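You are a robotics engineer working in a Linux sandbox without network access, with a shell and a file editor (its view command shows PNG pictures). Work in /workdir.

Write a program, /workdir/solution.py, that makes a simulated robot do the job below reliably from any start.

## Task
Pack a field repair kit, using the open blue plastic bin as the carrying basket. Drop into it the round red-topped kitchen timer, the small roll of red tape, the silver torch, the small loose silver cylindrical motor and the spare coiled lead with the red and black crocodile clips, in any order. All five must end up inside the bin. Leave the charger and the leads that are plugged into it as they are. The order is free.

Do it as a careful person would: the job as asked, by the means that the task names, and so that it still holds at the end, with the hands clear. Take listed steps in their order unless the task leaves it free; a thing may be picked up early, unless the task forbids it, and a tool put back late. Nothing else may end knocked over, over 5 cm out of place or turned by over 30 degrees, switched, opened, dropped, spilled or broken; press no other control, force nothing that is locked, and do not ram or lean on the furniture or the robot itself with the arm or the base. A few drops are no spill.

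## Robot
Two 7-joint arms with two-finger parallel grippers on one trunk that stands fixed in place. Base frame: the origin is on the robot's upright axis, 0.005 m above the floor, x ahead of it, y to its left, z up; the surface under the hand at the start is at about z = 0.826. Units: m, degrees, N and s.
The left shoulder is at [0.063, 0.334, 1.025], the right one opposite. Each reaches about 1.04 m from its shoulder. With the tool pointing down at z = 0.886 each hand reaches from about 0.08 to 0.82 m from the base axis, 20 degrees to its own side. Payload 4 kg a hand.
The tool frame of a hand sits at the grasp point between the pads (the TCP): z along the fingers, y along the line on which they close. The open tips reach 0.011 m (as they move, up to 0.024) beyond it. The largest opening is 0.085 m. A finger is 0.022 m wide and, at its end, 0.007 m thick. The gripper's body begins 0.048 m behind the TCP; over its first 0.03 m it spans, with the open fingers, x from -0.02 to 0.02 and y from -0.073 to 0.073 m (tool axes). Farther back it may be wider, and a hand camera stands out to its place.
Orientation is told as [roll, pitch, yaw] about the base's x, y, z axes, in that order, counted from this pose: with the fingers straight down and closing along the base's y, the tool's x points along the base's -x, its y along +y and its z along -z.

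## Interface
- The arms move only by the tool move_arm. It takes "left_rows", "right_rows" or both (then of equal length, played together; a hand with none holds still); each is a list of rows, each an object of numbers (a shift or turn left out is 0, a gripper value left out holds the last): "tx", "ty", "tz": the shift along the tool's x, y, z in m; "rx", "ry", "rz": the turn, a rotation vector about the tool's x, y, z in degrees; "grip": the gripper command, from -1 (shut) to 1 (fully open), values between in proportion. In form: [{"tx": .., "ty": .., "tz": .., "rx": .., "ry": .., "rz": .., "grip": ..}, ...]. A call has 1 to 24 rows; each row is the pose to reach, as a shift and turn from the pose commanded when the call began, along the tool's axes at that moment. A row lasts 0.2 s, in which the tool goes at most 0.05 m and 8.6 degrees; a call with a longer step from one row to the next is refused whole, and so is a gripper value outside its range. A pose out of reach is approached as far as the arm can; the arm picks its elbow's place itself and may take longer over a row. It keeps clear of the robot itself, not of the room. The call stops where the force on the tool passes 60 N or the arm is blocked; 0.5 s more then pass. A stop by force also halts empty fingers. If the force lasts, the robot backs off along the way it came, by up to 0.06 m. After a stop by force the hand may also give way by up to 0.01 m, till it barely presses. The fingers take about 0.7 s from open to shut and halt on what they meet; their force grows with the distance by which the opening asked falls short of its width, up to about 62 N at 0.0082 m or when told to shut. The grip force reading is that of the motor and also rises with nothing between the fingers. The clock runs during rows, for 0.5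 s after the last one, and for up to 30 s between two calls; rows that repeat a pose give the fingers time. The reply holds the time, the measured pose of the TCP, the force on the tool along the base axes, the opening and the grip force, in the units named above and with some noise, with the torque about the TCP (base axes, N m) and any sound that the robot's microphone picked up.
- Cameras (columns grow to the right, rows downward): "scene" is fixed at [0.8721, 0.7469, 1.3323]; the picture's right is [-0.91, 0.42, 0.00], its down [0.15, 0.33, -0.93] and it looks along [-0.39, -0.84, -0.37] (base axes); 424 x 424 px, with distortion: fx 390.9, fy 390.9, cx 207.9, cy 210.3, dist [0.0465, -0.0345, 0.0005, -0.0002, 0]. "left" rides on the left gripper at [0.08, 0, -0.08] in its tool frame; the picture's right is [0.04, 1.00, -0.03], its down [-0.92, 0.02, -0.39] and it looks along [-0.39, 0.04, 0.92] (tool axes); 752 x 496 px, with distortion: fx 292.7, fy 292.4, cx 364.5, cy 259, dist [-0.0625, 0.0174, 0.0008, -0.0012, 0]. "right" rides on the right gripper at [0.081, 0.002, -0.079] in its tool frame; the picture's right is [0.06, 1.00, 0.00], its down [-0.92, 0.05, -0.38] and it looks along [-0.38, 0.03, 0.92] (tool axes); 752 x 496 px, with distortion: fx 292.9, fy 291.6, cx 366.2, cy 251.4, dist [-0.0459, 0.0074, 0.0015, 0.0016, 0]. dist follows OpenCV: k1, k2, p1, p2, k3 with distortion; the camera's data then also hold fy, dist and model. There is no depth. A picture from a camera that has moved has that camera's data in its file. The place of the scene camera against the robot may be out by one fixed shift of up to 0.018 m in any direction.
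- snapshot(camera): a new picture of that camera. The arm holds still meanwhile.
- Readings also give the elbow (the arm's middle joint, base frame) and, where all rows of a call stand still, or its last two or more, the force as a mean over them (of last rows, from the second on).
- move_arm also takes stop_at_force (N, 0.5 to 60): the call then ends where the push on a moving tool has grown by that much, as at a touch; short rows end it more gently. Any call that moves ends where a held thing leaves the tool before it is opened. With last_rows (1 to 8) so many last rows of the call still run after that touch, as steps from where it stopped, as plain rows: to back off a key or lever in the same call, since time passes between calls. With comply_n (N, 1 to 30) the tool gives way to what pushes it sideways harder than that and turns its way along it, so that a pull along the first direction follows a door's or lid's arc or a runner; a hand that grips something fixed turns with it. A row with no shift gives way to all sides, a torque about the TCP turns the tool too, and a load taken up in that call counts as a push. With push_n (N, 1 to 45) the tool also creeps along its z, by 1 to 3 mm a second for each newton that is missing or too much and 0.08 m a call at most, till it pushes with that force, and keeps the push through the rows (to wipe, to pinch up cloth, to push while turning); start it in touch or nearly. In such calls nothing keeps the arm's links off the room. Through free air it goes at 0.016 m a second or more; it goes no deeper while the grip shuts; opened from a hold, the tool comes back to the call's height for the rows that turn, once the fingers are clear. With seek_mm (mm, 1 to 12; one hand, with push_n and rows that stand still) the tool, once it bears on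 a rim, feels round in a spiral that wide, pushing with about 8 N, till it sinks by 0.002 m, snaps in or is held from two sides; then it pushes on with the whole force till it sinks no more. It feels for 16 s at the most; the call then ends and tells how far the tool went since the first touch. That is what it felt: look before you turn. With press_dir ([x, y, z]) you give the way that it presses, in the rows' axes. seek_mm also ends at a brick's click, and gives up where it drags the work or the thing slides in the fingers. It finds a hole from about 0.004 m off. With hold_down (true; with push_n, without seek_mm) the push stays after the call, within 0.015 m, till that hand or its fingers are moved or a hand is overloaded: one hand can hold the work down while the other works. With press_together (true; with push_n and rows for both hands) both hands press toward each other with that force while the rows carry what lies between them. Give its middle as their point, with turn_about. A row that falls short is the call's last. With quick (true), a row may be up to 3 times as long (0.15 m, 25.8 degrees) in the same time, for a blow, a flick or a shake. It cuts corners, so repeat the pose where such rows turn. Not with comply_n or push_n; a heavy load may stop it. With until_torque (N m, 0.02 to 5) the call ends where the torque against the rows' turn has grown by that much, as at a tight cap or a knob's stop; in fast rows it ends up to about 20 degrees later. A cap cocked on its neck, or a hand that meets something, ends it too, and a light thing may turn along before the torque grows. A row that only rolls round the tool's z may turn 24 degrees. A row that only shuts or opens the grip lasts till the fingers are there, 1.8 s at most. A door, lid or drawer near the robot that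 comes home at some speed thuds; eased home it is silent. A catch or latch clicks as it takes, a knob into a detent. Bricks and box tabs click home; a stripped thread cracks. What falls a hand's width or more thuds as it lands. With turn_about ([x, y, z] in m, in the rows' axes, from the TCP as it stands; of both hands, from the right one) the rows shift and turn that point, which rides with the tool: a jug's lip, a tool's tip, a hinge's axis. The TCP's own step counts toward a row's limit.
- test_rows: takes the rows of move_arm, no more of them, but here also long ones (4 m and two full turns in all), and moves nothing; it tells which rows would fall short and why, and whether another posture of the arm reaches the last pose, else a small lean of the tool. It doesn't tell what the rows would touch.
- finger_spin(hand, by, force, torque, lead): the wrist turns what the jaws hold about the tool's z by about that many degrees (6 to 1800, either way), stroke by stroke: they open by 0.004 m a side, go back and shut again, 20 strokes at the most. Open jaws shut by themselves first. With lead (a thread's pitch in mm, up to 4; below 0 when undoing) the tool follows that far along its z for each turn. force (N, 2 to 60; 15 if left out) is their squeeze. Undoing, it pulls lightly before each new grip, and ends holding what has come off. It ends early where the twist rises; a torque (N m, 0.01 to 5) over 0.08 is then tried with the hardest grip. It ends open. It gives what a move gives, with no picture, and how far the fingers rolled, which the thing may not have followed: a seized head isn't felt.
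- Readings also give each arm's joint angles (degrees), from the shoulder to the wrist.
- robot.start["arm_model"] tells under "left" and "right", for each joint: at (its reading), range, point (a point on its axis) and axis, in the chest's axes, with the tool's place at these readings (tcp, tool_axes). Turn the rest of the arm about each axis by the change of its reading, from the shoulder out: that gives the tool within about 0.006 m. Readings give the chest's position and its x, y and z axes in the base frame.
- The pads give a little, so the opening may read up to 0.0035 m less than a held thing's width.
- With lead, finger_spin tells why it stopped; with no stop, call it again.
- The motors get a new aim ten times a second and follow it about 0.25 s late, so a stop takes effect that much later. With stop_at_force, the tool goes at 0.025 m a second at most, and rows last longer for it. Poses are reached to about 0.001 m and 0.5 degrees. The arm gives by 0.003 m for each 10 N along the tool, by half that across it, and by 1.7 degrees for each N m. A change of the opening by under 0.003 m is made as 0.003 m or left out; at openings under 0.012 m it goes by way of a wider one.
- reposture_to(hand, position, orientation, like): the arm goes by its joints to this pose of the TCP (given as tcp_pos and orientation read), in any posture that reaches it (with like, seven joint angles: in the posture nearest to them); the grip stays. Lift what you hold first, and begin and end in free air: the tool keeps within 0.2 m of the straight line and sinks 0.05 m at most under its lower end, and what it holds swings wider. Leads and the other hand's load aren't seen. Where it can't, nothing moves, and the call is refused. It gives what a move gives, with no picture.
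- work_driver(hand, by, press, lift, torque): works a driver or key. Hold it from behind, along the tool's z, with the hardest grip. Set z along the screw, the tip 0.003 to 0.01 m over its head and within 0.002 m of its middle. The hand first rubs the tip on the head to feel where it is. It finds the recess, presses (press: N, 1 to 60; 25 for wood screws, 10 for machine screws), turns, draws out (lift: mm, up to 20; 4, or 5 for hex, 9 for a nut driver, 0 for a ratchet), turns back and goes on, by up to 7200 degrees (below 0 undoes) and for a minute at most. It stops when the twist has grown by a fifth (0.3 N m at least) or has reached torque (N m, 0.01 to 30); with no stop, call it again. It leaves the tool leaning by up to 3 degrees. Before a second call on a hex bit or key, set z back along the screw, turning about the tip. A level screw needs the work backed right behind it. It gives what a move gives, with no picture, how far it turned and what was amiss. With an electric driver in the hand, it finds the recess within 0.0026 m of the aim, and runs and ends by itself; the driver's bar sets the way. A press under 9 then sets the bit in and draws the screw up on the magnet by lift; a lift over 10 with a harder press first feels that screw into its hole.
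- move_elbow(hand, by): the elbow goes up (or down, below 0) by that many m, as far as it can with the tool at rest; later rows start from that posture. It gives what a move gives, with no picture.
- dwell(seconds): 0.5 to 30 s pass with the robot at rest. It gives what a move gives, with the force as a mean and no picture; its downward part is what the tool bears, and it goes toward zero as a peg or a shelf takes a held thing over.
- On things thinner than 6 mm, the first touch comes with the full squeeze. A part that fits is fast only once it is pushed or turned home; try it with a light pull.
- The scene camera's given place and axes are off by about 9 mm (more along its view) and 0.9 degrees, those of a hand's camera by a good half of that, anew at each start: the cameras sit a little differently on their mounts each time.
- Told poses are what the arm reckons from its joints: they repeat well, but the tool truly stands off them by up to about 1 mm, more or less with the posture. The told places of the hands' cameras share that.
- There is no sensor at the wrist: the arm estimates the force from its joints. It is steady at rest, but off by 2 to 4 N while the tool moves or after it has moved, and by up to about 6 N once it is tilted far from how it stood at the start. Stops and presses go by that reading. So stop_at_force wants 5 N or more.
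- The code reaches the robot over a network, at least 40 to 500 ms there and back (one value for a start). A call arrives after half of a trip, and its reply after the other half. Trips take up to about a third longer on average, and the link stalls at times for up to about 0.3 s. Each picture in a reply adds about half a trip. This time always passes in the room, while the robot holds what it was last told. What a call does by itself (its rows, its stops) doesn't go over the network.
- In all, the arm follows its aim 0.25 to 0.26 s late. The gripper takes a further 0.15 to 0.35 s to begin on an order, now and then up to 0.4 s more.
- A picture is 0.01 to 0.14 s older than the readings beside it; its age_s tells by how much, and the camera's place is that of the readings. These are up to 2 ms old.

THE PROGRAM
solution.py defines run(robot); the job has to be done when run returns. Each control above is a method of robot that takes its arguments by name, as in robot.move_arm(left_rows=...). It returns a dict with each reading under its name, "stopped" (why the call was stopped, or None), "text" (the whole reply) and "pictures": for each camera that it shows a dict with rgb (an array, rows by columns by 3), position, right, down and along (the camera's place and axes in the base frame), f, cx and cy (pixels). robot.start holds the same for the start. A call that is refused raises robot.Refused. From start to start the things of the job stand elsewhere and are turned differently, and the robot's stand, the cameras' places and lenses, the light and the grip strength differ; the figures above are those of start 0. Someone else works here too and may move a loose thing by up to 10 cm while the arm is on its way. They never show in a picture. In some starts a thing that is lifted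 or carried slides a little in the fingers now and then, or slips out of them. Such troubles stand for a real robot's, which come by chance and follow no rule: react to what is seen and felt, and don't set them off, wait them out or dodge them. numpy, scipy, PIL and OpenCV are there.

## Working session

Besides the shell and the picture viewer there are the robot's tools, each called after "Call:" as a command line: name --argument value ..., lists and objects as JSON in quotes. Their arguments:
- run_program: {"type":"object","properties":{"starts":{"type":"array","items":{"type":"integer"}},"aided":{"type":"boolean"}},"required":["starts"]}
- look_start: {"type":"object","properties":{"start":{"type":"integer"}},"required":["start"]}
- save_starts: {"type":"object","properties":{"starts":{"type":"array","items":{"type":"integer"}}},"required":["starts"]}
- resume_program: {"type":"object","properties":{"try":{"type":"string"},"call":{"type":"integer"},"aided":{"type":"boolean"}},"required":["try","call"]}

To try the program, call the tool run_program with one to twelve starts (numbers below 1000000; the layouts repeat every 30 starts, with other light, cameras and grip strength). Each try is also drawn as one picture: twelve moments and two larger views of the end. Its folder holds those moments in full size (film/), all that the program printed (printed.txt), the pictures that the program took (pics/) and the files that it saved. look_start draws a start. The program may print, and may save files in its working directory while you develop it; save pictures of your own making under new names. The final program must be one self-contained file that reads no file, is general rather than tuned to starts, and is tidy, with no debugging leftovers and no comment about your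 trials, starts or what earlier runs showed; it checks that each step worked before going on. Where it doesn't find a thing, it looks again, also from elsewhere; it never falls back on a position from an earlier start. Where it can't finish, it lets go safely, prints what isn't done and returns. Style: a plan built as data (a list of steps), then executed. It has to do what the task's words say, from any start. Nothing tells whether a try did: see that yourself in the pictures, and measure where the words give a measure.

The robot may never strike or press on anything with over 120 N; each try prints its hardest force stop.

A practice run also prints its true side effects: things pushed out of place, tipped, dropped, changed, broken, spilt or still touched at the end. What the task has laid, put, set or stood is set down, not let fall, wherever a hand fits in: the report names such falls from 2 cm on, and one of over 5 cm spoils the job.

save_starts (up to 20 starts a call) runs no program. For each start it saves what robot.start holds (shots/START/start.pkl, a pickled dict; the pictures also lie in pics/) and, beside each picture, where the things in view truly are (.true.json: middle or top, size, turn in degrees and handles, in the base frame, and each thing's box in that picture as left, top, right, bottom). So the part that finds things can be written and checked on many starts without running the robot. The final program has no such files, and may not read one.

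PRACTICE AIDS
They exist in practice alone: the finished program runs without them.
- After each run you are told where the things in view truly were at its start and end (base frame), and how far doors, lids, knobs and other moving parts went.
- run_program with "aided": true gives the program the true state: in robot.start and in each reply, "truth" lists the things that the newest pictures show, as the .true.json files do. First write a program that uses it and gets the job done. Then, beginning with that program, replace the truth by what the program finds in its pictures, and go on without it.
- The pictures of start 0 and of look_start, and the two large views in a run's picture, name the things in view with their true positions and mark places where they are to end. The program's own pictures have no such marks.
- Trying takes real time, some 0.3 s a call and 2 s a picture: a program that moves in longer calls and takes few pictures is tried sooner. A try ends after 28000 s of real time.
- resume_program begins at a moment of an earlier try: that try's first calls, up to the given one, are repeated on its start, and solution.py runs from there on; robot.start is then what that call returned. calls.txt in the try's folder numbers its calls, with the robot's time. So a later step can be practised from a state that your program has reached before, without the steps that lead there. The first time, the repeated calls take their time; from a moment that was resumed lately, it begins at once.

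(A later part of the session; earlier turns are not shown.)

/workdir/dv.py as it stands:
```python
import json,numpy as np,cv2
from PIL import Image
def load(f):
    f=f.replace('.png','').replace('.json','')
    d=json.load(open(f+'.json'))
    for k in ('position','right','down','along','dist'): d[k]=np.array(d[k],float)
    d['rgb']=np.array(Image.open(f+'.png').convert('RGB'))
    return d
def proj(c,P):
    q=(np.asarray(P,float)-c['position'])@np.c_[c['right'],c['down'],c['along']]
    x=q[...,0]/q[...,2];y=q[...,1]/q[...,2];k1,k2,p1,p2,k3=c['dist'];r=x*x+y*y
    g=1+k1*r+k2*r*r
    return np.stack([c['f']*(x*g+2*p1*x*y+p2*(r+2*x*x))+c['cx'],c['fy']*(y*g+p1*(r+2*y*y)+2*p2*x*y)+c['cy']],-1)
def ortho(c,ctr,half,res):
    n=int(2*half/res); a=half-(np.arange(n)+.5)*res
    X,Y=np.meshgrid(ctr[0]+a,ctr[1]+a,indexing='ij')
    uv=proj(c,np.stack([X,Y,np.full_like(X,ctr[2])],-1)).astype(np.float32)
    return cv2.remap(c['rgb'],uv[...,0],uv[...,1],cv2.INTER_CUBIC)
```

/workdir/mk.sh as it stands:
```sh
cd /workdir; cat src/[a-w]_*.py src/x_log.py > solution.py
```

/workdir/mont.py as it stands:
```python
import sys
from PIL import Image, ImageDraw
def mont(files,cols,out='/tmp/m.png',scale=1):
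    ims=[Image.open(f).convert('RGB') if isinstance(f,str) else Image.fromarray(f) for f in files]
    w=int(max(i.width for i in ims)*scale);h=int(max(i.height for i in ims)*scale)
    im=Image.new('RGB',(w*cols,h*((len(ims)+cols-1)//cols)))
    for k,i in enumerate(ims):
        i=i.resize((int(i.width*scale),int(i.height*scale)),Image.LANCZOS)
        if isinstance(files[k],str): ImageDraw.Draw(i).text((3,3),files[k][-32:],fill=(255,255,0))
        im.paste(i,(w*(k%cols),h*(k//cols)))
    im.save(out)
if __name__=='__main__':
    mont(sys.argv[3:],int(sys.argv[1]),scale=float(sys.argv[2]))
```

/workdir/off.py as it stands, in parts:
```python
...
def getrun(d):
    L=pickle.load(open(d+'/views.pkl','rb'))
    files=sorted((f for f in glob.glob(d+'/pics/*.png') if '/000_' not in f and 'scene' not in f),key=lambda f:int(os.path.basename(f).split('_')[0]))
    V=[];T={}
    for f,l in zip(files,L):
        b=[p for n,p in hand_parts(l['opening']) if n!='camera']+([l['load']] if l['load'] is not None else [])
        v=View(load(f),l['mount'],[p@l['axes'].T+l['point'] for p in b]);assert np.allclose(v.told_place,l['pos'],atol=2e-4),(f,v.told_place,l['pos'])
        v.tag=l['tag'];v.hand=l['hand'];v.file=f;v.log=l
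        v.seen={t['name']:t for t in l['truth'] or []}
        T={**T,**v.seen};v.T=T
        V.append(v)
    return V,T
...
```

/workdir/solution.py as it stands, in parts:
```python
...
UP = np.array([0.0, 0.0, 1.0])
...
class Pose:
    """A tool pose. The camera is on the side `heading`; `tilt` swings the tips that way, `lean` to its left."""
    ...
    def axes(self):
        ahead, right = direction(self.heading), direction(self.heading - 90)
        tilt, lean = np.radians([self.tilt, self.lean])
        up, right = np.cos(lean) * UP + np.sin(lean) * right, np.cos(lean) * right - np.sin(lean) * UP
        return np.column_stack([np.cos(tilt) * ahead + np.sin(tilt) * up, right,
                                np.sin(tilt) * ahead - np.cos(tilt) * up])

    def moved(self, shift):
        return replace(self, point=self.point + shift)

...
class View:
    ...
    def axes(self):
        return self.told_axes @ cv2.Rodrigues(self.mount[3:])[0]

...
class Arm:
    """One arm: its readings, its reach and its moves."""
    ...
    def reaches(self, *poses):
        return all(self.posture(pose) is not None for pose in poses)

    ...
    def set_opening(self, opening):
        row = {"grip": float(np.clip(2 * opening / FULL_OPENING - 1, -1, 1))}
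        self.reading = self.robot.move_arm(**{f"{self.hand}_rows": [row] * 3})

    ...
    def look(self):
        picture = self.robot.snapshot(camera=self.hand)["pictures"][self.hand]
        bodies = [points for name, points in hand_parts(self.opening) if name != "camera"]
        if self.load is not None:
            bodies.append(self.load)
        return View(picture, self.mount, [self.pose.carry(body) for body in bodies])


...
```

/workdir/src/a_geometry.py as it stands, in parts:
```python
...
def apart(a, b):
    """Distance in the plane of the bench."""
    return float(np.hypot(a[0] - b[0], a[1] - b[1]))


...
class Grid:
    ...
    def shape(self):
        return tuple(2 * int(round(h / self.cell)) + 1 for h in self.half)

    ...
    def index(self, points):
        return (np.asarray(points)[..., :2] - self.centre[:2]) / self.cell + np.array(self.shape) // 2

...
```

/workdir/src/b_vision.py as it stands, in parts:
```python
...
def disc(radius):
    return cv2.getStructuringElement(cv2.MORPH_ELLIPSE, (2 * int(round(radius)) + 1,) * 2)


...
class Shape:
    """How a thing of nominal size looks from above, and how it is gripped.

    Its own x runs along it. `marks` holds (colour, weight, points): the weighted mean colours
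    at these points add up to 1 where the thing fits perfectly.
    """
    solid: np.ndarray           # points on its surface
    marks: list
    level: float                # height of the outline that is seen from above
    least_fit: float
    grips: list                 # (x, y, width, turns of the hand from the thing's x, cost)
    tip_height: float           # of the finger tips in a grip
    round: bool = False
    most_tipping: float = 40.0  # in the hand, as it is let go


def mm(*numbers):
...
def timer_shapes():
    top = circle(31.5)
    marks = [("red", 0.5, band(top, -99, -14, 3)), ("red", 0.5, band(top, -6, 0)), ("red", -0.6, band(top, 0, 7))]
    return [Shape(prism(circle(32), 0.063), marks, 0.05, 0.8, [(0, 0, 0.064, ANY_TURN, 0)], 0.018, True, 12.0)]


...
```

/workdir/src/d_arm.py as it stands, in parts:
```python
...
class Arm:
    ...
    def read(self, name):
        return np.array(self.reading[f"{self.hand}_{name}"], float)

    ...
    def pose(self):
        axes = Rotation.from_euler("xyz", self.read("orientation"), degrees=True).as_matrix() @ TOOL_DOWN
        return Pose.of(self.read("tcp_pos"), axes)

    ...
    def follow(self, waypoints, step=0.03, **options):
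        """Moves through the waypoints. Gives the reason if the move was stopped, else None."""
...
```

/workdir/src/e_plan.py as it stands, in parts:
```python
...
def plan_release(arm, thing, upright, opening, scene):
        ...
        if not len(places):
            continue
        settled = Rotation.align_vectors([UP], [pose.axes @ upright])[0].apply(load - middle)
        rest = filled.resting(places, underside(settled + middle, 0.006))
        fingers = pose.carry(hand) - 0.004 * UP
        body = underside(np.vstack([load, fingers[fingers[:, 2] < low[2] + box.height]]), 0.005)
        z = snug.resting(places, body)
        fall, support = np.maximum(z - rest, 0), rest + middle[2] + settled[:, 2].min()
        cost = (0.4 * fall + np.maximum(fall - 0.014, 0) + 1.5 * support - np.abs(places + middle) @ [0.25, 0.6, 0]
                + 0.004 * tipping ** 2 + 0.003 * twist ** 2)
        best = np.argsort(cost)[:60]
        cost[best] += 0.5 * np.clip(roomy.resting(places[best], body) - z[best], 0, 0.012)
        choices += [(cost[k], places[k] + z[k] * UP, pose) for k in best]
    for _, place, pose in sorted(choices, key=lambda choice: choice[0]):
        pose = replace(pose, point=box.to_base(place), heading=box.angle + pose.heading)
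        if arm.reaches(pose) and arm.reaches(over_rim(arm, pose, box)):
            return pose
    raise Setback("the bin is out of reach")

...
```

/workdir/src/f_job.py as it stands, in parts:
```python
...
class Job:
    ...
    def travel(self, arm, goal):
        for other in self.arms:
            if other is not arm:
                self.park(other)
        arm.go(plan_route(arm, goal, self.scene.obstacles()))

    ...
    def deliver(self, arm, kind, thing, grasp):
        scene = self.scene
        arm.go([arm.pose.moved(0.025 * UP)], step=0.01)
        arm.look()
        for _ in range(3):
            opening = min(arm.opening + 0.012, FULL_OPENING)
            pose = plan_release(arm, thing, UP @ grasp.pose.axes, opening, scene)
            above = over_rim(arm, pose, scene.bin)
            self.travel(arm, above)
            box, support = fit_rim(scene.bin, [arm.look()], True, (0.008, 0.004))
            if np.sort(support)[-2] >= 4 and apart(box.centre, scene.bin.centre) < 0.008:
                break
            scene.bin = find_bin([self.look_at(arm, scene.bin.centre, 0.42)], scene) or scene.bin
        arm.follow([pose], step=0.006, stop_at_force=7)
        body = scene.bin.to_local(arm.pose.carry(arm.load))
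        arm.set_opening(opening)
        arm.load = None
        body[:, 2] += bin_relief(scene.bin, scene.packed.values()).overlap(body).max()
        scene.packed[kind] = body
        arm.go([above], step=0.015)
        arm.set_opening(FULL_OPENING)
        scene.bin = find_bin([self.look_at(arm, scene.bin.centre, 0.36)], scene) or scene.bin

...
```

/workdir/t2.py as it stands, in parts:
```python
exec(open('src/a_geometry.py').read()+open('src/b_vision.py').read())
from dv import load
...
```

```bash
cd /workdir && cat > sv.py <<'E'
# sv.py run regex cols scale [mask]: show views whose "n tag" matches
exec(open('off.py').read())
import re
o=[]
for d in sys.argv[1].split(','):
  V,T=getrun(glob.glob('runs/'+d)[0])
  for v in V:
    s='%d %s'%(v.log['n'],v.tag)
    if re.search(sys.argv[2],s):
        im=v.rgb.copy()
        if len(sys.argv)>5: im[cv2.morphologyEx(v.clear.astype(np.uint8),cv2.MORPH_GRADIENT,disc(1))>0]=(255,255,0)
        cv2.putText(im,d[-7:]+' '+s,(4,22),0,.8,(255,255,0),2);o.append(im)
mont(o,int(sys.argv[3]),scale=float(sys.argv[4]))
E
python sv.py 007_start0 '^(54|56|58|74|84|87|94|107|109|115|125|12[6-9]|13.|15.|16.) .*deliver' 4 .55 m
```

```text
(no output)
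```

View /tmp/m.png

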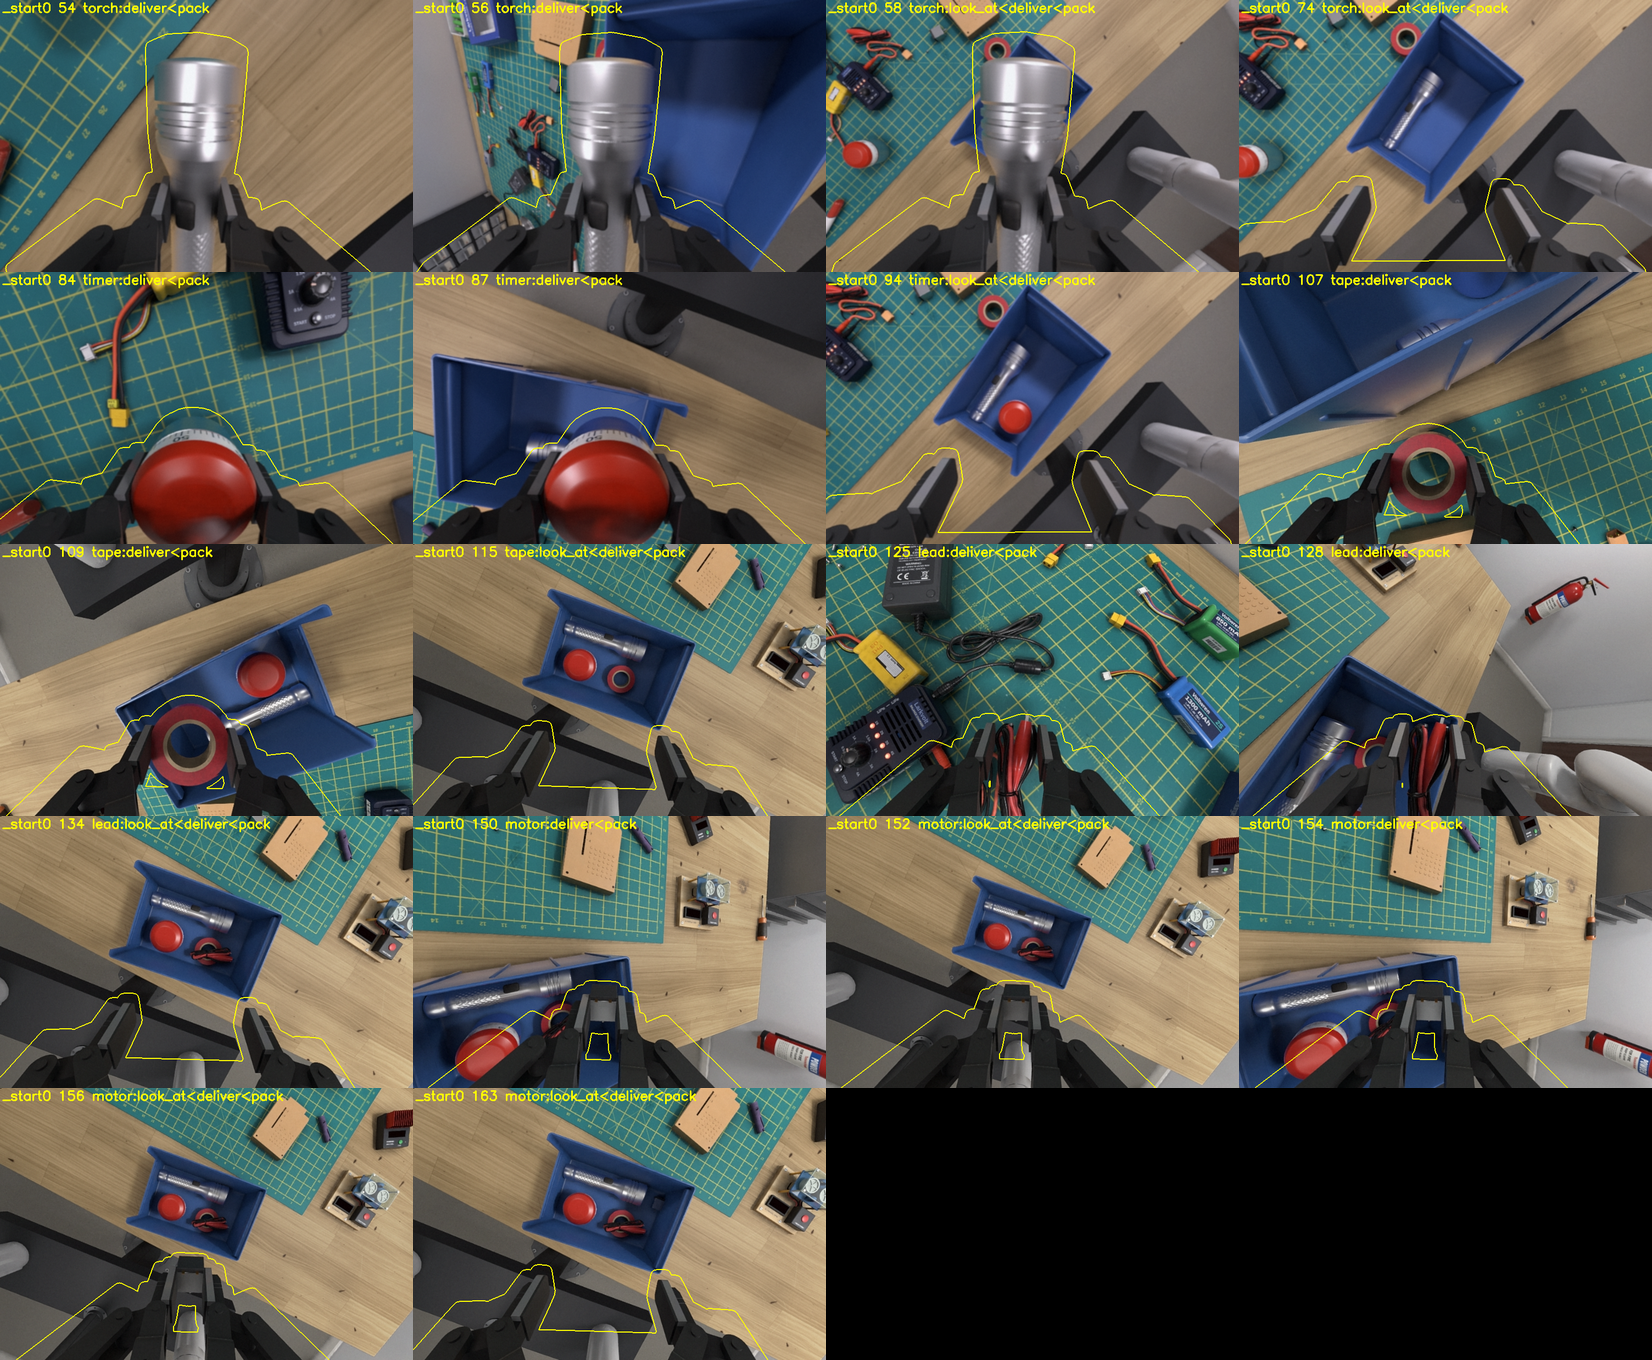

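```bash
cd /workdir && python - <<'E'
s=open('src/e_plan.py').read()
a=s.index("        cost = (0.4 * fall");b=s.index("        best = np.argsort(cost)")
s=s[:a]+'''        cost = (0.25 * fall + np.maximum(fall - thing.shape.most_fall, 0) + support
                - np.abs(places + middle) @ [0.2, 0.6, 0] + 0.006 * tipping ** 2 + 0.003 * twist ** 2)
'''+s[b:]
open('src/e_plan.py','w').write(s)
s=open('src/b_vision.py').read()
s=s.replace("    most_tipping: float = 40.0  # in the hand, as it is let go\n","    most_tipping: float = 40.0  # in the hand, as it is let go\n    most_fall: float = 0.032\n").replace("True, 12.0)","True, 12.0, 0.012)")
open('src/b_vision.py','w').write(s)
s=open('src/f_job.py').read()
s=s.replace("if np.sort(support)[-2] >= 4 and","if support.sum() >= 6 and")
s=s.replace("        arm.follow([pose], step=0.006","        self.travel(arm, above) if apart(arm.pose.point, above.point) > 0.005 else 0\n        arm.follow([pose], step=0.008")
open('src/f_job.py','w').write(s)
E
sh mk.sh; python t11.py torch,timer,tape,lead,motor 1,3,4,13,8,9,14,16
```

```text
 1 [0.144, 0.216, 0.115] | to up32 f17 s 0 -180/ 0/  8 | ti up41 f10 s31  -80/10/  0 | ta up45 f24 s13  -80/10/ 16 | le up54 f28 s20 -160/10/-24 | mo up51 f39 s 5 -100/-10/ 16
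 3 [0.164, 0.236, 0.139] | to up10 f 8 s 0  170/10/-24 | ti up16 f16 s 0 -100/10/  0 | ta up27 f20 s 0 -130/20/  8 | le up25 f 0 s17 -140/40/  0 | mo up30 f24 s 1   90/30/-16
 4 [0.134, 0.226, 0.111] | to up34 f27 s 0    0/ 0/ -8 | ti up36 f 6 s30  -90/10/  0 | ta up31 f 0 s31  -90/10/  0 | le up43 f36 s 0   70/10/ 32 | mo up24 f 5 s15  -90/ 0/-16
13 [0.136, 0.22, 0.122] | to up33 f19 s 0 -180/ 0/  0 | ti up42 f12 s29   70/10/  0 | ta up50 f14 s31   80/ 0/  0 | le up66 f28 s32 -170/20/-24 | mo up45 f39 s 0  100/-10/ 16
 8 [0.135, 0.227, 0.112] | to up35 f28 s 0 -180/ 0/ -8 | ti up29 f 0 s29 -110/10/  0 | ta up54 f15 s39  -80/10/  0 | le up60 f26 s29 -160/20/-16 | mo up33 f30 s 0   90/10/ 16
 9 [0.159, 0.228, 0.125] | to up10 f 8 s 0 -170/10/ 24 | ti up 1 f 1 s 0  110/10/  0 | ta up53 f49 s 0 -100/10/ -8 | le up40 f11 s15   40/40/ 16 | mo up27 f25 s 0  170/10/-16
14 [0.148, 0.212, 0.125] | to up11 f 9 s 0   10/10/-24 | ti up 0 f 0 s 0   90/10/  0 | ta up40 f24 s 0 -140/10/-32 | le up40 f 0 s27 -150/10/-32 | mo up32 f27 s 0 -180/ 0/-24
16 [0.139, 0.222, 0.121] | to up33 f19 s 0 -150/ 0/  0 | ti up 3 f 0 s 0  100/10/  8 | ta up52 f29 s10 -100/ 0/ 24 | le up55 f12 s30  -70/10/-32 | mo up35 f33 s 0  -90/10/ 16
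```

Call:
run_program --starts '[2,3,4,5,6,7]' --aided true

```text
start 2: the program ran to its end; ended at 326 s after 151 calls; force stops 0; side effects: none; picture: runs/008_start2/film.png
truly, at the start (base frame, m): crocodile clip lead middle [0.832, -0.17, 0.832], turned -94.0 degrees; parts bin middle [0.377, -0.196, 0.884], turned 5.0 degrees; torch middle [0.441, 0.196, 0.845], turned -87.0 degrees; kitchen timer middle [0.625, 0.151, 0.842], turned 119.0 degrees; insulating tape middle [0.677, -0.51, 0.834], turned 150.0 degrees; spare flywheel motor middle [0.701, -0.295, 0.832], turned 77.0 degrees; timer dial middle [0.625, 0.151, 0.874], turned to 0.0 degrees (shut 0.0, open 355.0); dart magazine middle [0.695, -0.372, 0.836], turned -100.0 degrees
truly, at the end (base frame, m): crocodile clip lead middle [0.324, -0.183, 0.833], turned 145.0 degrees; parts bin middle [0.373, -0.196, 0.884], turned 4.0 degrees; torch middle [0.389, -0.21, 0.848], turned -71.0 degrees; kitchen timer middle [0.358, -0.284, 0.857], turned 94.0 degrees; insulating tape middle [0.404, -0.136, 0.849], turned 70.0 degrees; spare flywheel motor middle [0.433, -0.219, 0.835], turned 94.0 degrees; timer dial middle [0.326, -0.286, 0.857], turned to 0.4 degrees (shut 0.0, open 355.0); rev button middle [0.601, -0.685, 0.853], slid to -0.0 (shut 0.0, open 0.002); left flywheel middle [0.657, -0.632, 0.871], turned to 0.0 degrees (shut 0.0, open 360.0); right flywheel middle [0.654, -0.673, 0.871], turned to 0.0 degrees (shut 0.0, open 360.0)
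truly, parts that move: timer dial turns from 0 (shut) to 355 (open) degrees: 0 at the start, 0 to 0.4 on the way, 0.4 at the end; rev button slides from 0 (shut) to 2 (open) mm: -0 at the start, -0 to -0 on the way, -0 at the end; left flywheel turns from 0 (shut) to 360 (open) degrees: 0 at the start, 0 to 0 on the way, 0 at the end; right flywheel turns from 0 (shut) to 360 (open) degrees: 0 at the start, 0 to 0 on the way, 0 at the end; cell button slides from 0 (shut) to 2 (open) mm: -0 at the start, -0 to -0 on the way, -0 at the end; charger start button slides from 0 (shut) to 2 (open) mm: -0 at the start, -0 to -0 on the way, -0 at the end; charge current dial turns from 0 (shut) to 250 (open) degrees: 50 at the start, 50 to 50 on the way, 50 at the end; upper feed lip turns from 0 (shut) to 10 (open) degrees: -0 at the start, -0 to -0 on the way, -0 at the end
timer: stopped in row 12 (left hand): the force on the tool changed by as much as was asked; the commanded pose now lies on the row's line, as far along as the tool got

start 3: the program ran to its end; ended at 334 s after 148 calls; force stops 0; side effects: none; picture: runs/008_start3/film.png
truly, at the start (base frame, m): crocodile clip lead middle [0.931, -0.065, 0.883], turned -96.0 degrees; parts bin middle [0.473, -0.139, 0.941], turned -85.0 degrees; torch middle [0.631, 0.415, 0.895], turned 93.0 degrees; kitchen timer middle [0.727, 0.045, 0.894], turned -23.0 degrees; insulating tape middle [0.674, -0.404, 0.886], turned -174.0 degrees; spare flywheel motor middle [0.758, -0.105, 0.883], turned -75.0 degrees
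truly, at the end (base frame, m): crocodile clip lead middle [0.931, -0.065, 0.883], turned -96.0 degrees; parts bin middle [0.473, -0.139, 0.941], turned -85.0 degrees; torch middle [0.456, -0.184, 0.899], turned 2.0 degrees; kitchen timer middle [0.426, -0.12, 0.895], turned 89.0 degrees; insulating tape middle [0.518, -0.103, 0.887], turned -88.0 degrees; spare flywheel motor middle [0.387, -0.208, 0.887], turned -7.0 degrees; rev button middle [0.676, -0.6, 0.905], slid to -0.0 (shut 0.0, open 0.002)
truly, parts that move: rev button slides from 0 (shut) to 2 (open) mm: -0 at the start, -0 to -0 on the way, -0 at the end; timer dial turns from 0 (shut) to 355 (open) degrees: 0 at the start, 0 to 0 on the way, 0 at the end; charger start button slides from 0 (shut) to 2 (open) mm: -0 at the start, -0 to -0 on the way, -0 at the end; cell button slides from 0 (shut) to 2 (open) mm: -0 at the start, -0 to -0 on the way, -0 at the end; charge current dial turns from 0 (shut) to 250 (open) degrees: 50 at the start, 50 to 50 on the way, 50 at the end; battery type switch slides from 0 (shut) to 6 (open) mm: 0 at the start, 0 to 0 on the way, 0 at the end; magazine follower slides from 0 (shut) to 71 (open) mm: -0 at the start, -0 to -0 on the way, -0 at the end; upper feed lip turns from 0 (shut) to 10 (open) degrees: -0 at the start, -0 to -0 on the way, -0 at the end
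lead: it has been moved
lead: it has been moved
lead: it has been moved

start 4: the program ran to its end; ended at 413 s after 166 calls; force stops 0; side effects: none; picture: runs/008_start4/film.png
truly, at the start (base frame, m): crocodile clip lead middle [0.765, -0.183, 0.765], turned -96.0 degrees; parts bin middle [0.359, -0.18, 0.811], turned 175.0 degrees; torch middle [0.434, 0.025, 0.776], turned -115.0 degrees; kitchen timer middle [0.61, -0.052, 0.775], turned -126.0 degrees; insulating tape middle [0.542, -0.449, 0.767], turned 26.0 degrees; spare flywheel motor middle [0.688, -0.282, 0.766], turned 47.0 degrees; timer dial middle [0.61, -0.052, 0.803], turned to 0.0 degrees (shut 0.0, open 355.0); charge current dial middle [0.686, -0.088, 0.788], turned to 50.0 degrees (shut 0.0, open 250.0); yellow pack main plug middle [0.659, 0.069, 0.762], turned 65.0 degrees; yellow pack black wire middle [0.705, 0.039, 0.764]; balance charger middle [0.703, -0.091, 0.772], turned -99.0 degrees; yellow pack red wire middle [0.708, 0.041, 0.764]; yellow pack black balance wire middle [0.714, 0.032, 0.76]; yellow pack yellow balance wire middle [0.715, 0.033, 0.76]; yellow pack white balance wire middle [0.717, 0.033, 0.76]; yellow pack red balance wire middle [0.719, 0.033, 0.76]
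truly, at the end (base frame, m): crocodile clip lead middle [0.31, -0.194, 0.766], turned -150.0 degrees; parts bin middle [0.356, -0.177, 0.811], turned 175.0 degrees; torch middle [0.38, -0.165, 0.78], turned -115.0 degrees; kitchen timer middle [0.359, -0.108, 0.775], turned -113.0 degrees; insulating tape middle [0.386, -0.256, 0.788], turned 98.0 degrees; spare flywheel motor middle [0.405, -0.133, 0.793], turned 3.0 degrees; rev button middle [0.543, -0.645, 0.784], slid to -0.0 (shut 0.0, open 0.001); left flywheel middle [0.595, -0.598, 0.801], turned to 0.0 degrees (shut 0.0, open 360.0); right flywheel middle [0.591, -0.635, 0.801], turned to 0.0 degrees (shut 0.0, open 360.0)
truly, parts that move: timer dial turns from 0 (shut) to 355 (open) degrees: 0 at the start, 0 to 0.4 on the way, 0.4 at the end; charge current dial turns from 0 (shut) to 250 (open) degrees: 50 at the start, 50 to 50 on the way, 50 at the end; left flywheel turns from 0 (shut) to 360 (open) degrees: 0 at the start, 0 to 0 on the way, 0 at the end; magazine follower slides from 0 (shut) to 62 (open) mm: -0 at the start, -0 to -0 on the way, -0 at the end; upper feed lip turns from 0 (shut) to 10 (open) degrees: -0 at the start, -0 to -0 on the way, -0 at the end; rev button slides from 0 (shut) to 1 (open) mm: -0 at the start, -0 to -0 on the way, -0 at the end; right flywheel turns from 0 (shut) to 360 (open) degrees: 0 at the start, 0 to 0 on the way, 0 at the end; cell button slides from 0 (shut) to 1 (open) mm: -0 at the start, -0 to -0 on the way, -0 at the end
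timer: the grip missed
tape: stopped in row 7 (right hand): the held thing left the tool; the commanded pose is now the measured one

start 5: the program ran to its end; ended at 339 s after 147 calls; force stops 0; side effects: none; picture: runs/008_start5/film.png
truly, at the start (base frame, m): crocodile clip lead middle [0.832, -0.165, 0.878], turned -94.0 degrees; parts bin middle [0.372, -0.21, 0.932], turned -139.0 degrees; torch middle [0.388, 0.239, 0.892], turned 37.0 degrees; kitchen timer middle [0.63, 0.183, 0.889], turned 33.0 degrees; insulating tape middle [0.555, -0.489, 0.881], turned -37.0 degrees; spare flywheel motor middle [0.623, -0.161, 0.879], turned 56.0 degrees; timer dial middle [0.63, 0.183, 0.922], turned to 0.0 degrees (shut 0.0, open 355.0); dart magazine middle [0.69, -0.377, 0.882], turned -99.0 degrees
truly, at the end (base frame, m): crocodile clip lead middle [0.438, -0.263, 0.879], turned -94.0 degrees; parts bin middle [0.371, -0.211, 0.932], turned -139.0 degrees; torch middle [0.321, -0.218, 0.896], turned -55.0 degrees; kitchen timer middle [0.352, -0.146, 0.89], turned 74.0 degrees; insulating tape middle [0.413, -0.212, 0.882], turned -3.0 degrees; spare flywheel motor middle [0.252, -0.168, 0.902], turned 53.0 degrees; rev button middle [0.595, -0.705, 0.901], slid to -0.0 (shut 0.0, open 0.002); left flywheel middle [0.653, -0.649, 0.919], turned to 0.0 degrees (shut 0.0, open 360.0); right flywheel middle [0.65, -0.691, 0.919], turned to 0.0 degrees (shut 0.0, open 360.0); red crocodile clip middle [0.458, -0.249, 0.882], turned to -0.0 degrees (shut 0.0, open 16.0)
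truly, parts that move: timer dial turns from 0 (shut) to 355 (open) degrees: 0 at the start, 0 to 0 on the way, 0 at the end; rev button slides from 0 (shut) to 2 (open) mm: -0 at the start, -0 to -0 on the way, -0 at the end; left flywheel turns from 0 (shut) to 360 (open) degrees: 0 at the start, 0 to 0 on the way, 0 at the end; right flywheel turns from 0 (shut) to 360 (open) degrees: 0 at the start, 0 to 0 on the way, 0 at the end; cell button slides from 0 (shut) to 2 (open) mm: -0 at the start, -0 to -0 on the way, -0 at the end; charger start button slides from 0 (shut) to 2 (open) mm: -0 at the start, -0 to -0 on the way, -0 at the end; charge current dial turns from 0 (shut) to 250 (open) degrees: 50 at the start, 50 to 50 on the way, 50 at the end; upper feed lip turns from 0 (shut) to 10 (open) degrees: -0 at the start, -0 to -0 on the way, -0 at the end
torch: it has been moved

start 6: the program ran to its end; ended at 314 s after 138 calls; force stops 0; side effects: none; picture: runs/008_start6/film.png
truly, at the start (base frame, m): crocodile clip lead middle [0.824, -0.002, 0.87], turned -87.0 degrees; parts bin middle [0.396, -0.051, 0.925], turned 99.0 degrees; torch middle [0.482, 0.261, 0.884], turned -81.0 degrees; kitchen timer middle [0.594, 0.231, 0.881], turned 7.0 degrees; insulating tape middle [0.642, -0.36, 0.873], turned 38.0 degrees; spare flywheel motor middle [0.58, -0.042, 0.871], turned -8.0 degrees; timer dial middle [0.594, 0.231, 0.913], turned to 0.0 degrees (shut 0.0, open 355.0)
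truly, at the end (base frame, m): crocodile clip lead middle [0.468, -0.013, 0.877], turned -121.0 degrees; parts bin middle [0.396, -0.051, 0.925], turned 99.0 degrees; torch middle [0.399, -0.085, 0.889], turned 1.0 degrees; kitchen timer middle [0.429, -0.015, 0.882], turned 96.0 degrees; spare flywheel motor middle [0.479, -0.084, 0.922], turned -69.0 degrees; marker pen middle [0.57, 0.457, 0.872], turned -75.0 degrees; rev button middle [0.651, -0.561, 0.892], slid to -0.0 (shut 0.0, open 0.002); right flywheel middle [0.703, -0.542, 0.91], turned to 0.0 degrees (shut 0.0, open 360.0); left flywheel middle [0.702, -0.499, 0.91], turned to 0.0 degrees (shut 0.0, open 360.0)
truly, parts that move: timer dial turns from 0 (shut) to 355 (open) degrees: 0 at the start, 0 to 0.1 on the way, 0.1 at the end; rev button slides from 0 (shut) to 2 (open) mm: -0 at the start, -0 to -0 on the way, -0 at the end; right flywheel turns from 0 (shut) to 360 (open) degrees: 0 at the start, 0 to 0 on the way, 0 at the end; left flywheel turns from 0 (shut) to 360 (open) degrees: 0 at the start, 0 to 0 on the way, 0 at the end; charger start button slides from 0 (shut) to 2 (open) mm: -0 at the start, -0 to -0 on the way, -0 at the end; cell button slides from 0 (shut) to 2 (open) mm: -0 at the start, -0 to -0 on the way, -0 at the end; charge current dial turns from 0 (shut) to 250 (open) degrees: 50 at the start, 50 to 50 on the way, 50 at the end; magazine follower slides from 0 (shut) to 70 (open) mm: -0 at the start, -0 to -0 on the way, -0 at the end

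start 7: the program ran to its end; ended at 392 s after 155 calls; force stops 0; side effects: none; picture: runs/008_start7/film.png
truly, at the start (base frame, m): crocodile clip lead middle [0.842, -0.148, 0.844], turned -95.0 degrees; parts bin middle [0.417, -0.109, 0.9], turned -166.0 degrees; torch middle [0.524, 0.283, 0.856], turned 93.0 degrees; kitchen timer middle [0.653, 0.021, 0.855], turned 113.0 degrees; insulating tape middle [0.576, -0.34, 0.847], turned -45.0 degrees; spare flywheel motor middle [0.754, -0.225, 0.844], turned -65.0 degrees; timer dial middle [0.653, 0.021, 0.886], turned to 0.0 degrees (shut 0.0, open 355.0); dart magazine middle [0.703, -0.35, 0.848], turned -100.0 degrees
truly, at the end (base frame, m): crocodile clip lead middle [0.864, -0.161, 0.844], turned -110.0 degrees; parts bin middle [0.417, -0.109, 0.9], turned -166.0 degrees; torch middle [0.463, -0.074, 0.86], turned 106.0 degrees; kitchen timer middle [0.379, -0.083, 0.856], turned -20.0 degrees; rev button middle [0.608, -0.664, 0.866], slid to -0.0 (shut 0.0, open 0.002)
truly, parts that move: timer dial turns from 0 (shut) to 355 (open) degrees: 0 at the start, 0 to 0.2 on the way, 0.2 at the end; rev button slides from 0 (shut) to 2 (open) mm: -0 at the start, -0 to -0 on the way, -0 at the end; left flywheel turns from 0 (shut) to 360 (open) degrees: 0 at the start, 0 to 0 on the way, 0 at the end; right flywheel turns from 0 (shut) to 360 (open) degrees: 0 at the start, 0 to 0 on the way, 0 at the end; cell button slides from 0 (shut) to 2 (open) mm: -0 at the start, -0 to -0 on the way, -0 at the end; charger start button slides from 0 (shut) to 2 (open) mm: -0 at the start, -0 to -0 on the way, -0 at the end; charge current dial turns from 0 (shut) to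 250 (open) degrees: 50 at the start, 50 to 50 on the way, 50 at the end; upper feed lip turns from 0 (shut) to 10 (open) degrees: -0 at the start, -0 to -0 on the way, -0 at the end
lead: the grip missed
lead: the grip missed
lead: the grip missed
```

```bash
cd /workdir && f(){ awk -v a="$2" -v b="$3" '$0~a&&!d{p=1} p&&$0~b{p=0;d=1} p' runs/008_start$1/log.txt | sed 's/<pack//;s/<locate//' | cut -c1-150; echo; }; f 2 'sightings timer.*f0.9[5-9]' 'timer:deliver'; f 3 'snap.*lead:look' 'lead:look_at.*XX' | head -12; f 4 'snap.*timer:look' 'timer:deliver' | head -18;  f 4 'tape:deliver' 'plan_grasp' ; f 5 'snap.*torch:look' 'torch:deliver' | head -14; f 7 'snap.*lead:look' 'motor' | head -34
```

```text
    # sightings timer ([0.626, 0.15] a3 s1.04 f0.97) ([0.644, 0.237] a40 s0.80 f0.43)
    # plan_grasp left ([0.624, 0.15, 0.861] h-12 t10 l0) w0.066 o0.085 c0.0
 65 move left timer:grip t151 p[0.568, 0.169, 0.969] o0.0851 g0 F[-3.0, -1.7, -2.4] 
 66 move left timer:travel<grip t153 p[0.624, 0.15, 0.966] o0.0851 g0 F[-4.1, -0.7, 0.7] 
 67 snap left timer:grip
    # fine_fit ([0.624, 0.15] a11 s1.05 f0.97)
 68 move left timer:grip t154 p[0.625, 0.15, 0.939] o0.0851 g0 F[-2.0, -1.8, 0.6] 
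 69 move left timer:grip t158 p[0.624, 0.15, 0.893] o0.0858 g1 F[-2.7, -1.5, 2.6] STOP stopped in row 12 (left hand): the force on the tool changed by
        ~ kitchen timer [0.642, 0.126, 0.842] yaw120.0 tilt0
 70 move left timer:pack t159 p[0.625, 0.15, 0.894] o0.0858 g0 F[-3.1, -1.6, 3.4] 
 71 move left timer:pack t160 p[0.624, 0.15, 0.972] o0.0851 g0 F[-0.6, -0.5, -1.0] 
 72 move left timer:pack t161 p[0.624, 0.15, 0.972] o0.0851 g0 F[-0.5, -0.5, -1.0] 
    # plan_grasp left ([0.624, 0.15, 0.861] h-12 t10 l0) w0.066 o0.085 c0.0
    # plan_grasp right ([0.624, 0.149, 0.861] h33 t10 l0) w0.066 o0.085 c0.0
 73 move left timer:travel<look_at t164 p[0.569, 0.167, 0.968] o0.0851 g0 F[-0.4, 0.1, -0.5] 
 74 snap left timer:look_at
    # sightings timer ([0.643, 0.125] a7 s1.04 f0.97) ([0.643, 0.237] a19 s0.80 f0.43)
    # plan_grasp left ([0.641, 0.125, 0.861] h-23 t10 l0) w0.066 o0.085 c0.0
    # plan_grasp right ([0.642, 0.124, 0.861] h37 t10 l0) w0.066 o0.085 c0.0
 75 move left timer:travel<look_at t166 p[0.587, 0.145, 0.968] o0.0851 g0 F[-2.4, -1.3, 0.4] 
 76 snap left timer:look_at
    # sightings timer ([0.642, 0.125] a3 s1.04 f0.97) ([0.647, 0.232] a17 s0.80 f0.44)
    # plan_grasp left ([0.641, 0.125, 0.861] h-12 t10 l0) w0.066 o0.085 c0.0
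 77 move left timer:grip t167 p[0.587, 0.145, 0.968] o0.0851 g0 F[-2.4, -1.2, 0.5] 
 78 move left timer:travel<grip t169 p[0.641, 0.125, 0.966] o0.0851 g0 F[-0.9, -1.6, -0.8] 
 79 snap left timer:grip
    # fine_fit ([0.641, 0.126] a0 s1.04 f0.97)
 80 move left timer:grip t170 p[0.641, 0.125, 0.938] o0.0851 g0 F[-2.4, -0.3, -1.4] 
 81 move left timer:grip t175 p[0.641, 0.125, 0.861] o0.0851 g0 F[-3.4, -2.0, 0.6] 
 82 move left timer:grip t176 p[0.641, 0.125, 0.861] o0.0637 g55 F[-3.4, -0.6, -0.7] 

103 snap right lead:look_at
    # sightings lead ([0.93, -0.066] a42 s1.06 f0.87) ([1.008, 0.055] a159 s0.93 f0.45) ([0.878, -0.018] a78 s0.87 f0.44)
    # plan_grasp right ([0.942, -0.05, 0.903] h42 t50 l-6) w0.037 o0.059 c10.0
104 move right lead:grip t241 p[0.833, -0.093, 1.014] o0.0592 g0 F[-1.6, 1.9, -0.2] 
105 move right lead:travel<grip t244 p[0.943, -0.05, 0.961] o0.0592 g0 F[1.9, 3.7, 1.0] 
106 snap right lead:grip
    # fine_fit ([0.96, -0.044] a-146 s0.80 f0.57)
107 move right lead:pack t246 p[0.943, -0.05, 0.961] o0.0739 g0 F[1.8, 3.7, 0.8] 
108 move right lead:pack t248 p[0.941, -0.05, 1.04] o0.0739 g0 F[0.3, 1.8, 0.5] 
109 move right lead:pack t249 p[0.941, -0.05, 1.04] o0.0851 g0 F[0.3, 1.7, 0.3] 
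    # plan_grasp left none
    # plan_grasp right ([0.936, -0.058, 0.902] h42 t55 l6) w0.037 o0.059 c16.0
 66 snap right timer:look_at
    # sightings timer ([0.611, -0.053] a5 s0.91 f0.97) ([0.737, -0.156] a21 s0.80 f0.42)
    # plan_grasp right ([0.61, -0.053, 0.797] h20 t10 l0) w0.058 o0.080 c0.0
 67 move right timer:grip t189 p[0.559, -0.079, 0.902] o0.0804 g0 F[-1.0, 0.4, -0.8] 
 68 move right timer:travel<grip t191 p[0.609, -0.054, 0.895] o0.0804 g0 F[0.7, 0.0, 0.6] 
 69 snap right timer:grip
    # fine_fit ([0.612, -0.053] a10 s0.92 f0.97)
 70 move right timer:grip t194 p[0.61, -0.053, 0.867] o0.0804 g0 F[0.3, 0.5, 0.5] 
        ~ kitchen timer [0.576, -0.111, 0.775] yaw-126.0 tilt0
 71 move right timer:grip t198 p[0.61, -0.053, 0.797] o0.0804 g0 F[-0.5, -0.8, 0.0] 
        ~ kitchen timer [0.573, -0.117, 0.775] yaw-126.0 tilt0
 72 move right timer:grip t200 p[0.61, -0.053, 0.798] o0.0000 g30 F[-0.5, -0.9, 0.0] 
 73 move right timer:pack t202 p[0.61, -0.053, 0.798] o0.0148 g0 F[-0.5, -0.9, 0.0] 
 74 move right timer:pack t204 p[0.61, -0.053, 0.878] o0.0148 g0 F[2.4, 0.1, 1.0] 
 75 move right timer:pack t207 p[0.61, -0.053, 0.878] o0.0853 g0 F[1.3, 1.1, 0.6] 
    # plan_grasp left ([0.61, -0.052, 0.797] h-40 t10 l0) w0.058 o0.080 c0.0
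    # plan_grasp right ([0.61, -0.053, 0.797] h20 t10 l0) w0.058 o0.080 c0.0
 76 move right timer:travel<look_at t210 p[0.558, -0.079, 0.902] o0.0853 g0 F[0.0, 0.6, -0.1] 
104 move right tape:deliver t266 p[0.542, -0.449, 0.808] o0.0568 g43 F[1.8, 1.9, 0.1] 
        ~ insulating tape [0.542, -0.449, 0.792] yaw26.0 tilt0
105 snap right tape:deliver
    # plan_release ([0.374, -0.214, 0.837] h-25 t20 l-16)
106 move right tape:travel<deliver t271 p[0.471, -0.351, 0.887] o0.0015 g0 F[-0.3, -2.5, 0.0] STOP stopped in row 7 (right hand): the held thing left 
        ~ insulating tape [0.459, -0.383, 0.765] yaw53.0 tilt0
107 move right tape:pack t273 p[0.471, -0.351, 0.886] o0.0168 g0 F[-1.4, -2.0, -0.7] 
108 move right tape:pack t275 p[0.471, -0.352, 0.966] o0.0168 g0 F[-1.5, -1.3, 1.2] 
109 move right tape:pack t278 p[0.471, -0.352, 0.966] o0.0853 g0 F[-1.6, -1.2, 1.2] 

 46 snap left torch:look_at
    # sightings torch ([0.391, 0.24] a38 s1.04 f0.78) ([0.288, 0.311] a-96 s0.80 f0.34)
    # plan_grasp left ([0.392, 0.241, 0.897] h38 t10 l0) w0.032 o0.054 c0.2
 47 move left torch:grip t115 p[0.333, 0.255, 1.082] o0.0545 g0 F[-1.5, 0.9, 0.4] 
 48 move left torch:travel<grip t118 p[0.392, 0.24, 0.988] o0.0545 g0 F[-2.3, 1.2, 1.2] 
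        ~ torch [0.418, 0.192, 0.889] yaw26.0 tilt72
 49 snap left torch:grip
    # fine_fit ([0.411, 0.248] a-66 s0.80 f0.26)
 50 move left torch:pack t120 p[0.392, 0.24, 0.988] o0.0693 g0 F[-2.2, 1.1, 1.1] 
 51 move left torch:pack t122 p[0.392, 0.24, 1.068] o0.0693 g0 F[-2.1, 1.1, -1.3] 
 52 move left torch:pack t124 p[0.392, 0.24, 1.068] o0.0851 g0 F[-2.2, 1.1, -1.4] 
    # plan_grasp left ([0.392, 0.241, 0.897] h38 t10 l0) w0.032 o0.054 c0.2
    # plan_grasp right ([0.392, 0.241, 0.897] h38 t10 l0) w0.032 o0.054 c0.0
 53 move left torch:travel<look_at t127 p[0.334, 0.255, 1.082] o0.0851 g0 F[-0.6, 0.6, 0.1] 
105 snap right lead:look_at
    # sightings lead ([0.841, -0.147] a44 s1.00 f0.84) ([0.77, -0.027] a-25 s0.91 f0.44) ([0.79, -0.066] a-87 s1.00 f0.44)
    # plan_grasp right ([0.855, -0.131, 0.864] h44 t30 l0) w0.035 o0.057 c2.8
106 move right lead:grip t278 p[0.77, -0.164, 0.992] o0.0574 g0 F[0.9, -1.0, 1.3] 
107 move right lead:travel<grip t281 p[0.855, -0.13, 0.92] o0.0574 g0 F[0.9, -1.4, 2.9] 
108 snap right lead:grip
    # fine_fit ([0.843, -0.145] a44 s0.98 f0.82)
109 move right lead:grip t284 p[0.855, -0.131, 0.893] o0.0574 g0 F[0.0, 0.1, 3.1] 
110 move right lead:grip t286 p[0.855, -0.131, 0.864] o0.0574 g0 F[0.2, -0.4, 3.2] 
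111 move right lead:grip t288 p[0.855, -0.128, 0.871] o0.0000 g55 F[1.5, -0.9, 3.8] STOP stopped in row 1 (right hand): the held thing left the tool; 
        ~ crocodile clip lead [0.85, -0.153, 0.845] yaw-107.0 tilt3
112 move right lead:pack t290 p[0.855, -0.127, 0.871] o0.0148 g0 F[-0.8, -0.6, 5.4] 
        ~ crocodile clip lead [0.852, -0.157, 0.844] yaw-114.0 tilt0
113 move right lead:pack t292 p[0.854, -0.128, 0.95] o0.0148 g0 F[0.0, -1.0, 1.6] 
114 move right lead:pack t294 p[0.854, -0.128, 0.95] o0.0851 g0 F[0.1, -1.1, 1.7] 
    # plan_grasp left none
    # plan_grasp right ([0.855, -0.131, 0.864] h44 t30 l0) w0.035 o0.057 c3.4
115 move right lead:travel<look_at t297 p[0.774, -0.163, 0.992] o0.0851 g0 F[-0.6, 0.1, 1.6] 
116 snap right lead:look_at
    # sightings lead ([0.851, -0.156] a25 s1.00 f0.86) ([0.901, -0.026] a158 s0.99 f0.45) ([0.77, -0.027] a-25 s0.92 f0.44)
    # plan_grasp right ([0.856, -0.152, 0.864] h25 t25 l0) w0.034 o0.056 c1.2
117 move right lead:grip t301 p[0.774, -0.163, 0.992] o0.0559 g0 F[-0.4, 0.2, 1.7] 
118 move right lead:travel<grip t303 p[0.856, -0.152, 0.921] o0.0559 g0 F[-1.8, -2.0, 1.4] 
119 snap right lead:grip
    # fine_fit ([0.853, -0.156] a25 s0.98 f0.86)
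120 move right lead:grip t305 p[0.856, -0.152, 0.893] o0.0559 g0 F[-1.4, -1.8, 2.2] 
121 move right lead:grip t308 p[0.856, -0.152, 0.864] o0.0559 g0 F[-1.1, -1.8, 2.2] 
122 move right lead:grip t310 p[0.857, -0.15, 0.875] o0.0000 g59 F[-2.2, 0.2, 8.7] 
        ~ crocodile clip lead [0.857, -0.157, 0.844] yaw-111.0 tilt0
123 move right lead:pack t313 p[0.857, -0.15, 0.874] o0.0148 g0 F[0.3, -2.8, 3.0] 
124 move right lead:pack t315 p[0.857, -0.151, 0.944] o0.0148 g0 F[-1.2, 1.6, 1.8] 
125 move right lead:pack t317 p[0.857, -0.151, 0.944] o0.0851 g0 F[-1.0, 1.7, 1.7] 
    # plan_grasp left none
    # plan_grasp right ([0.856, -0.152, 0.864] h25 t25 l0) w0.034 o0.056 c1.5
```

```bash
cd /workdir && cat > fin.py <<'E'
# last look into the bin of each run
exec(open('off.py').read())
o=[]
for d in sorted(sum((glob.glob('runs/'+a+'*') for a in sys.argv[1].split(',')),[]),key=lambda d:int(d.split('start')[1])):
    L=pickle.load(open(d+'/views.pkl','rb'))
    files=sorted((f for f in glob.glob(d+'/pics/*.png') if '/000_' not in f and 'scene' not in f),key=lambda f:int(os.path.basename(f).split('_')[0]))
    im=cv2.imread(files[-1])[10:370,190:550,::-1].copy();cv2.putText(im,d[5:],(4,18),0,.6,(255,255,0),2);o.append(im)
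mont(o,min(len(o),4 if len(o)>6 or len(o)==4 else 3),scale=1)
E
python fin.py 008
```

```text
(no output)
```

View /tmp/m.png

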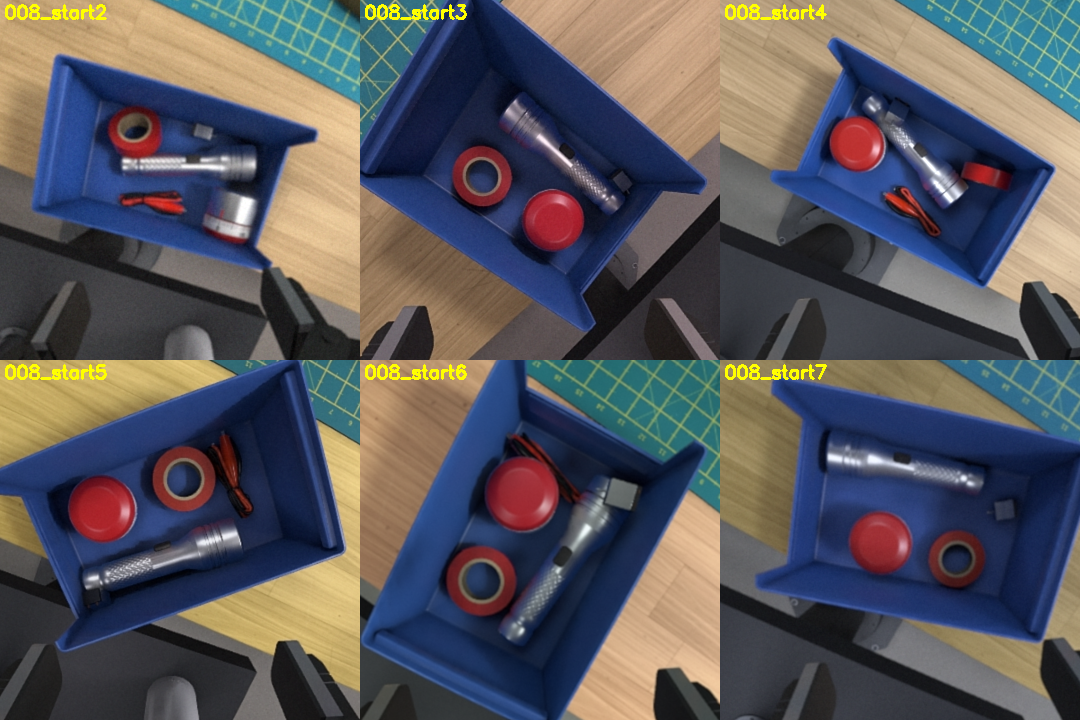

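```bash
cd /workdir && grep calib runs/008_start7/log.txt; cat src/[a-e]_*.py > solution.py; cat >> solution.py <<'E'
def run(robot):
    a=Arm(robot,'right');z=.837
    a.set_opening(.085)
    c=np.array([.765,-.183,.765])
    for h,t,l in((43,0,0),(43,65,0),(100,62,0),(133,45,-15),(-47,60,0),(-10,65,0)):
        p=Pose(np.zeros(3),h,t,l);p=p.moved(c-p.axes@[.03,0,.04 if t else .05]);p.point[2]=max(p.point[2],.765+.06)
        print(a.reaches(p),a.follow([a.pose.moved(.05*UP),p.moved(.05*UP),p]));a.look()
E
grep -n 'snap.*lead:look' runs/008_start4/log.txt | head -1
```

```text
    # calibrate 0.8373 0.00016 [-3.6  0.7 -6.7  4.   1.6  4. ]
    # calibrate 0.8365 0.00023 [ 2.7 -0.1 -2.   0.5  4.4  6.6]
200:131 snap right lead:look_at<locate<pack
```

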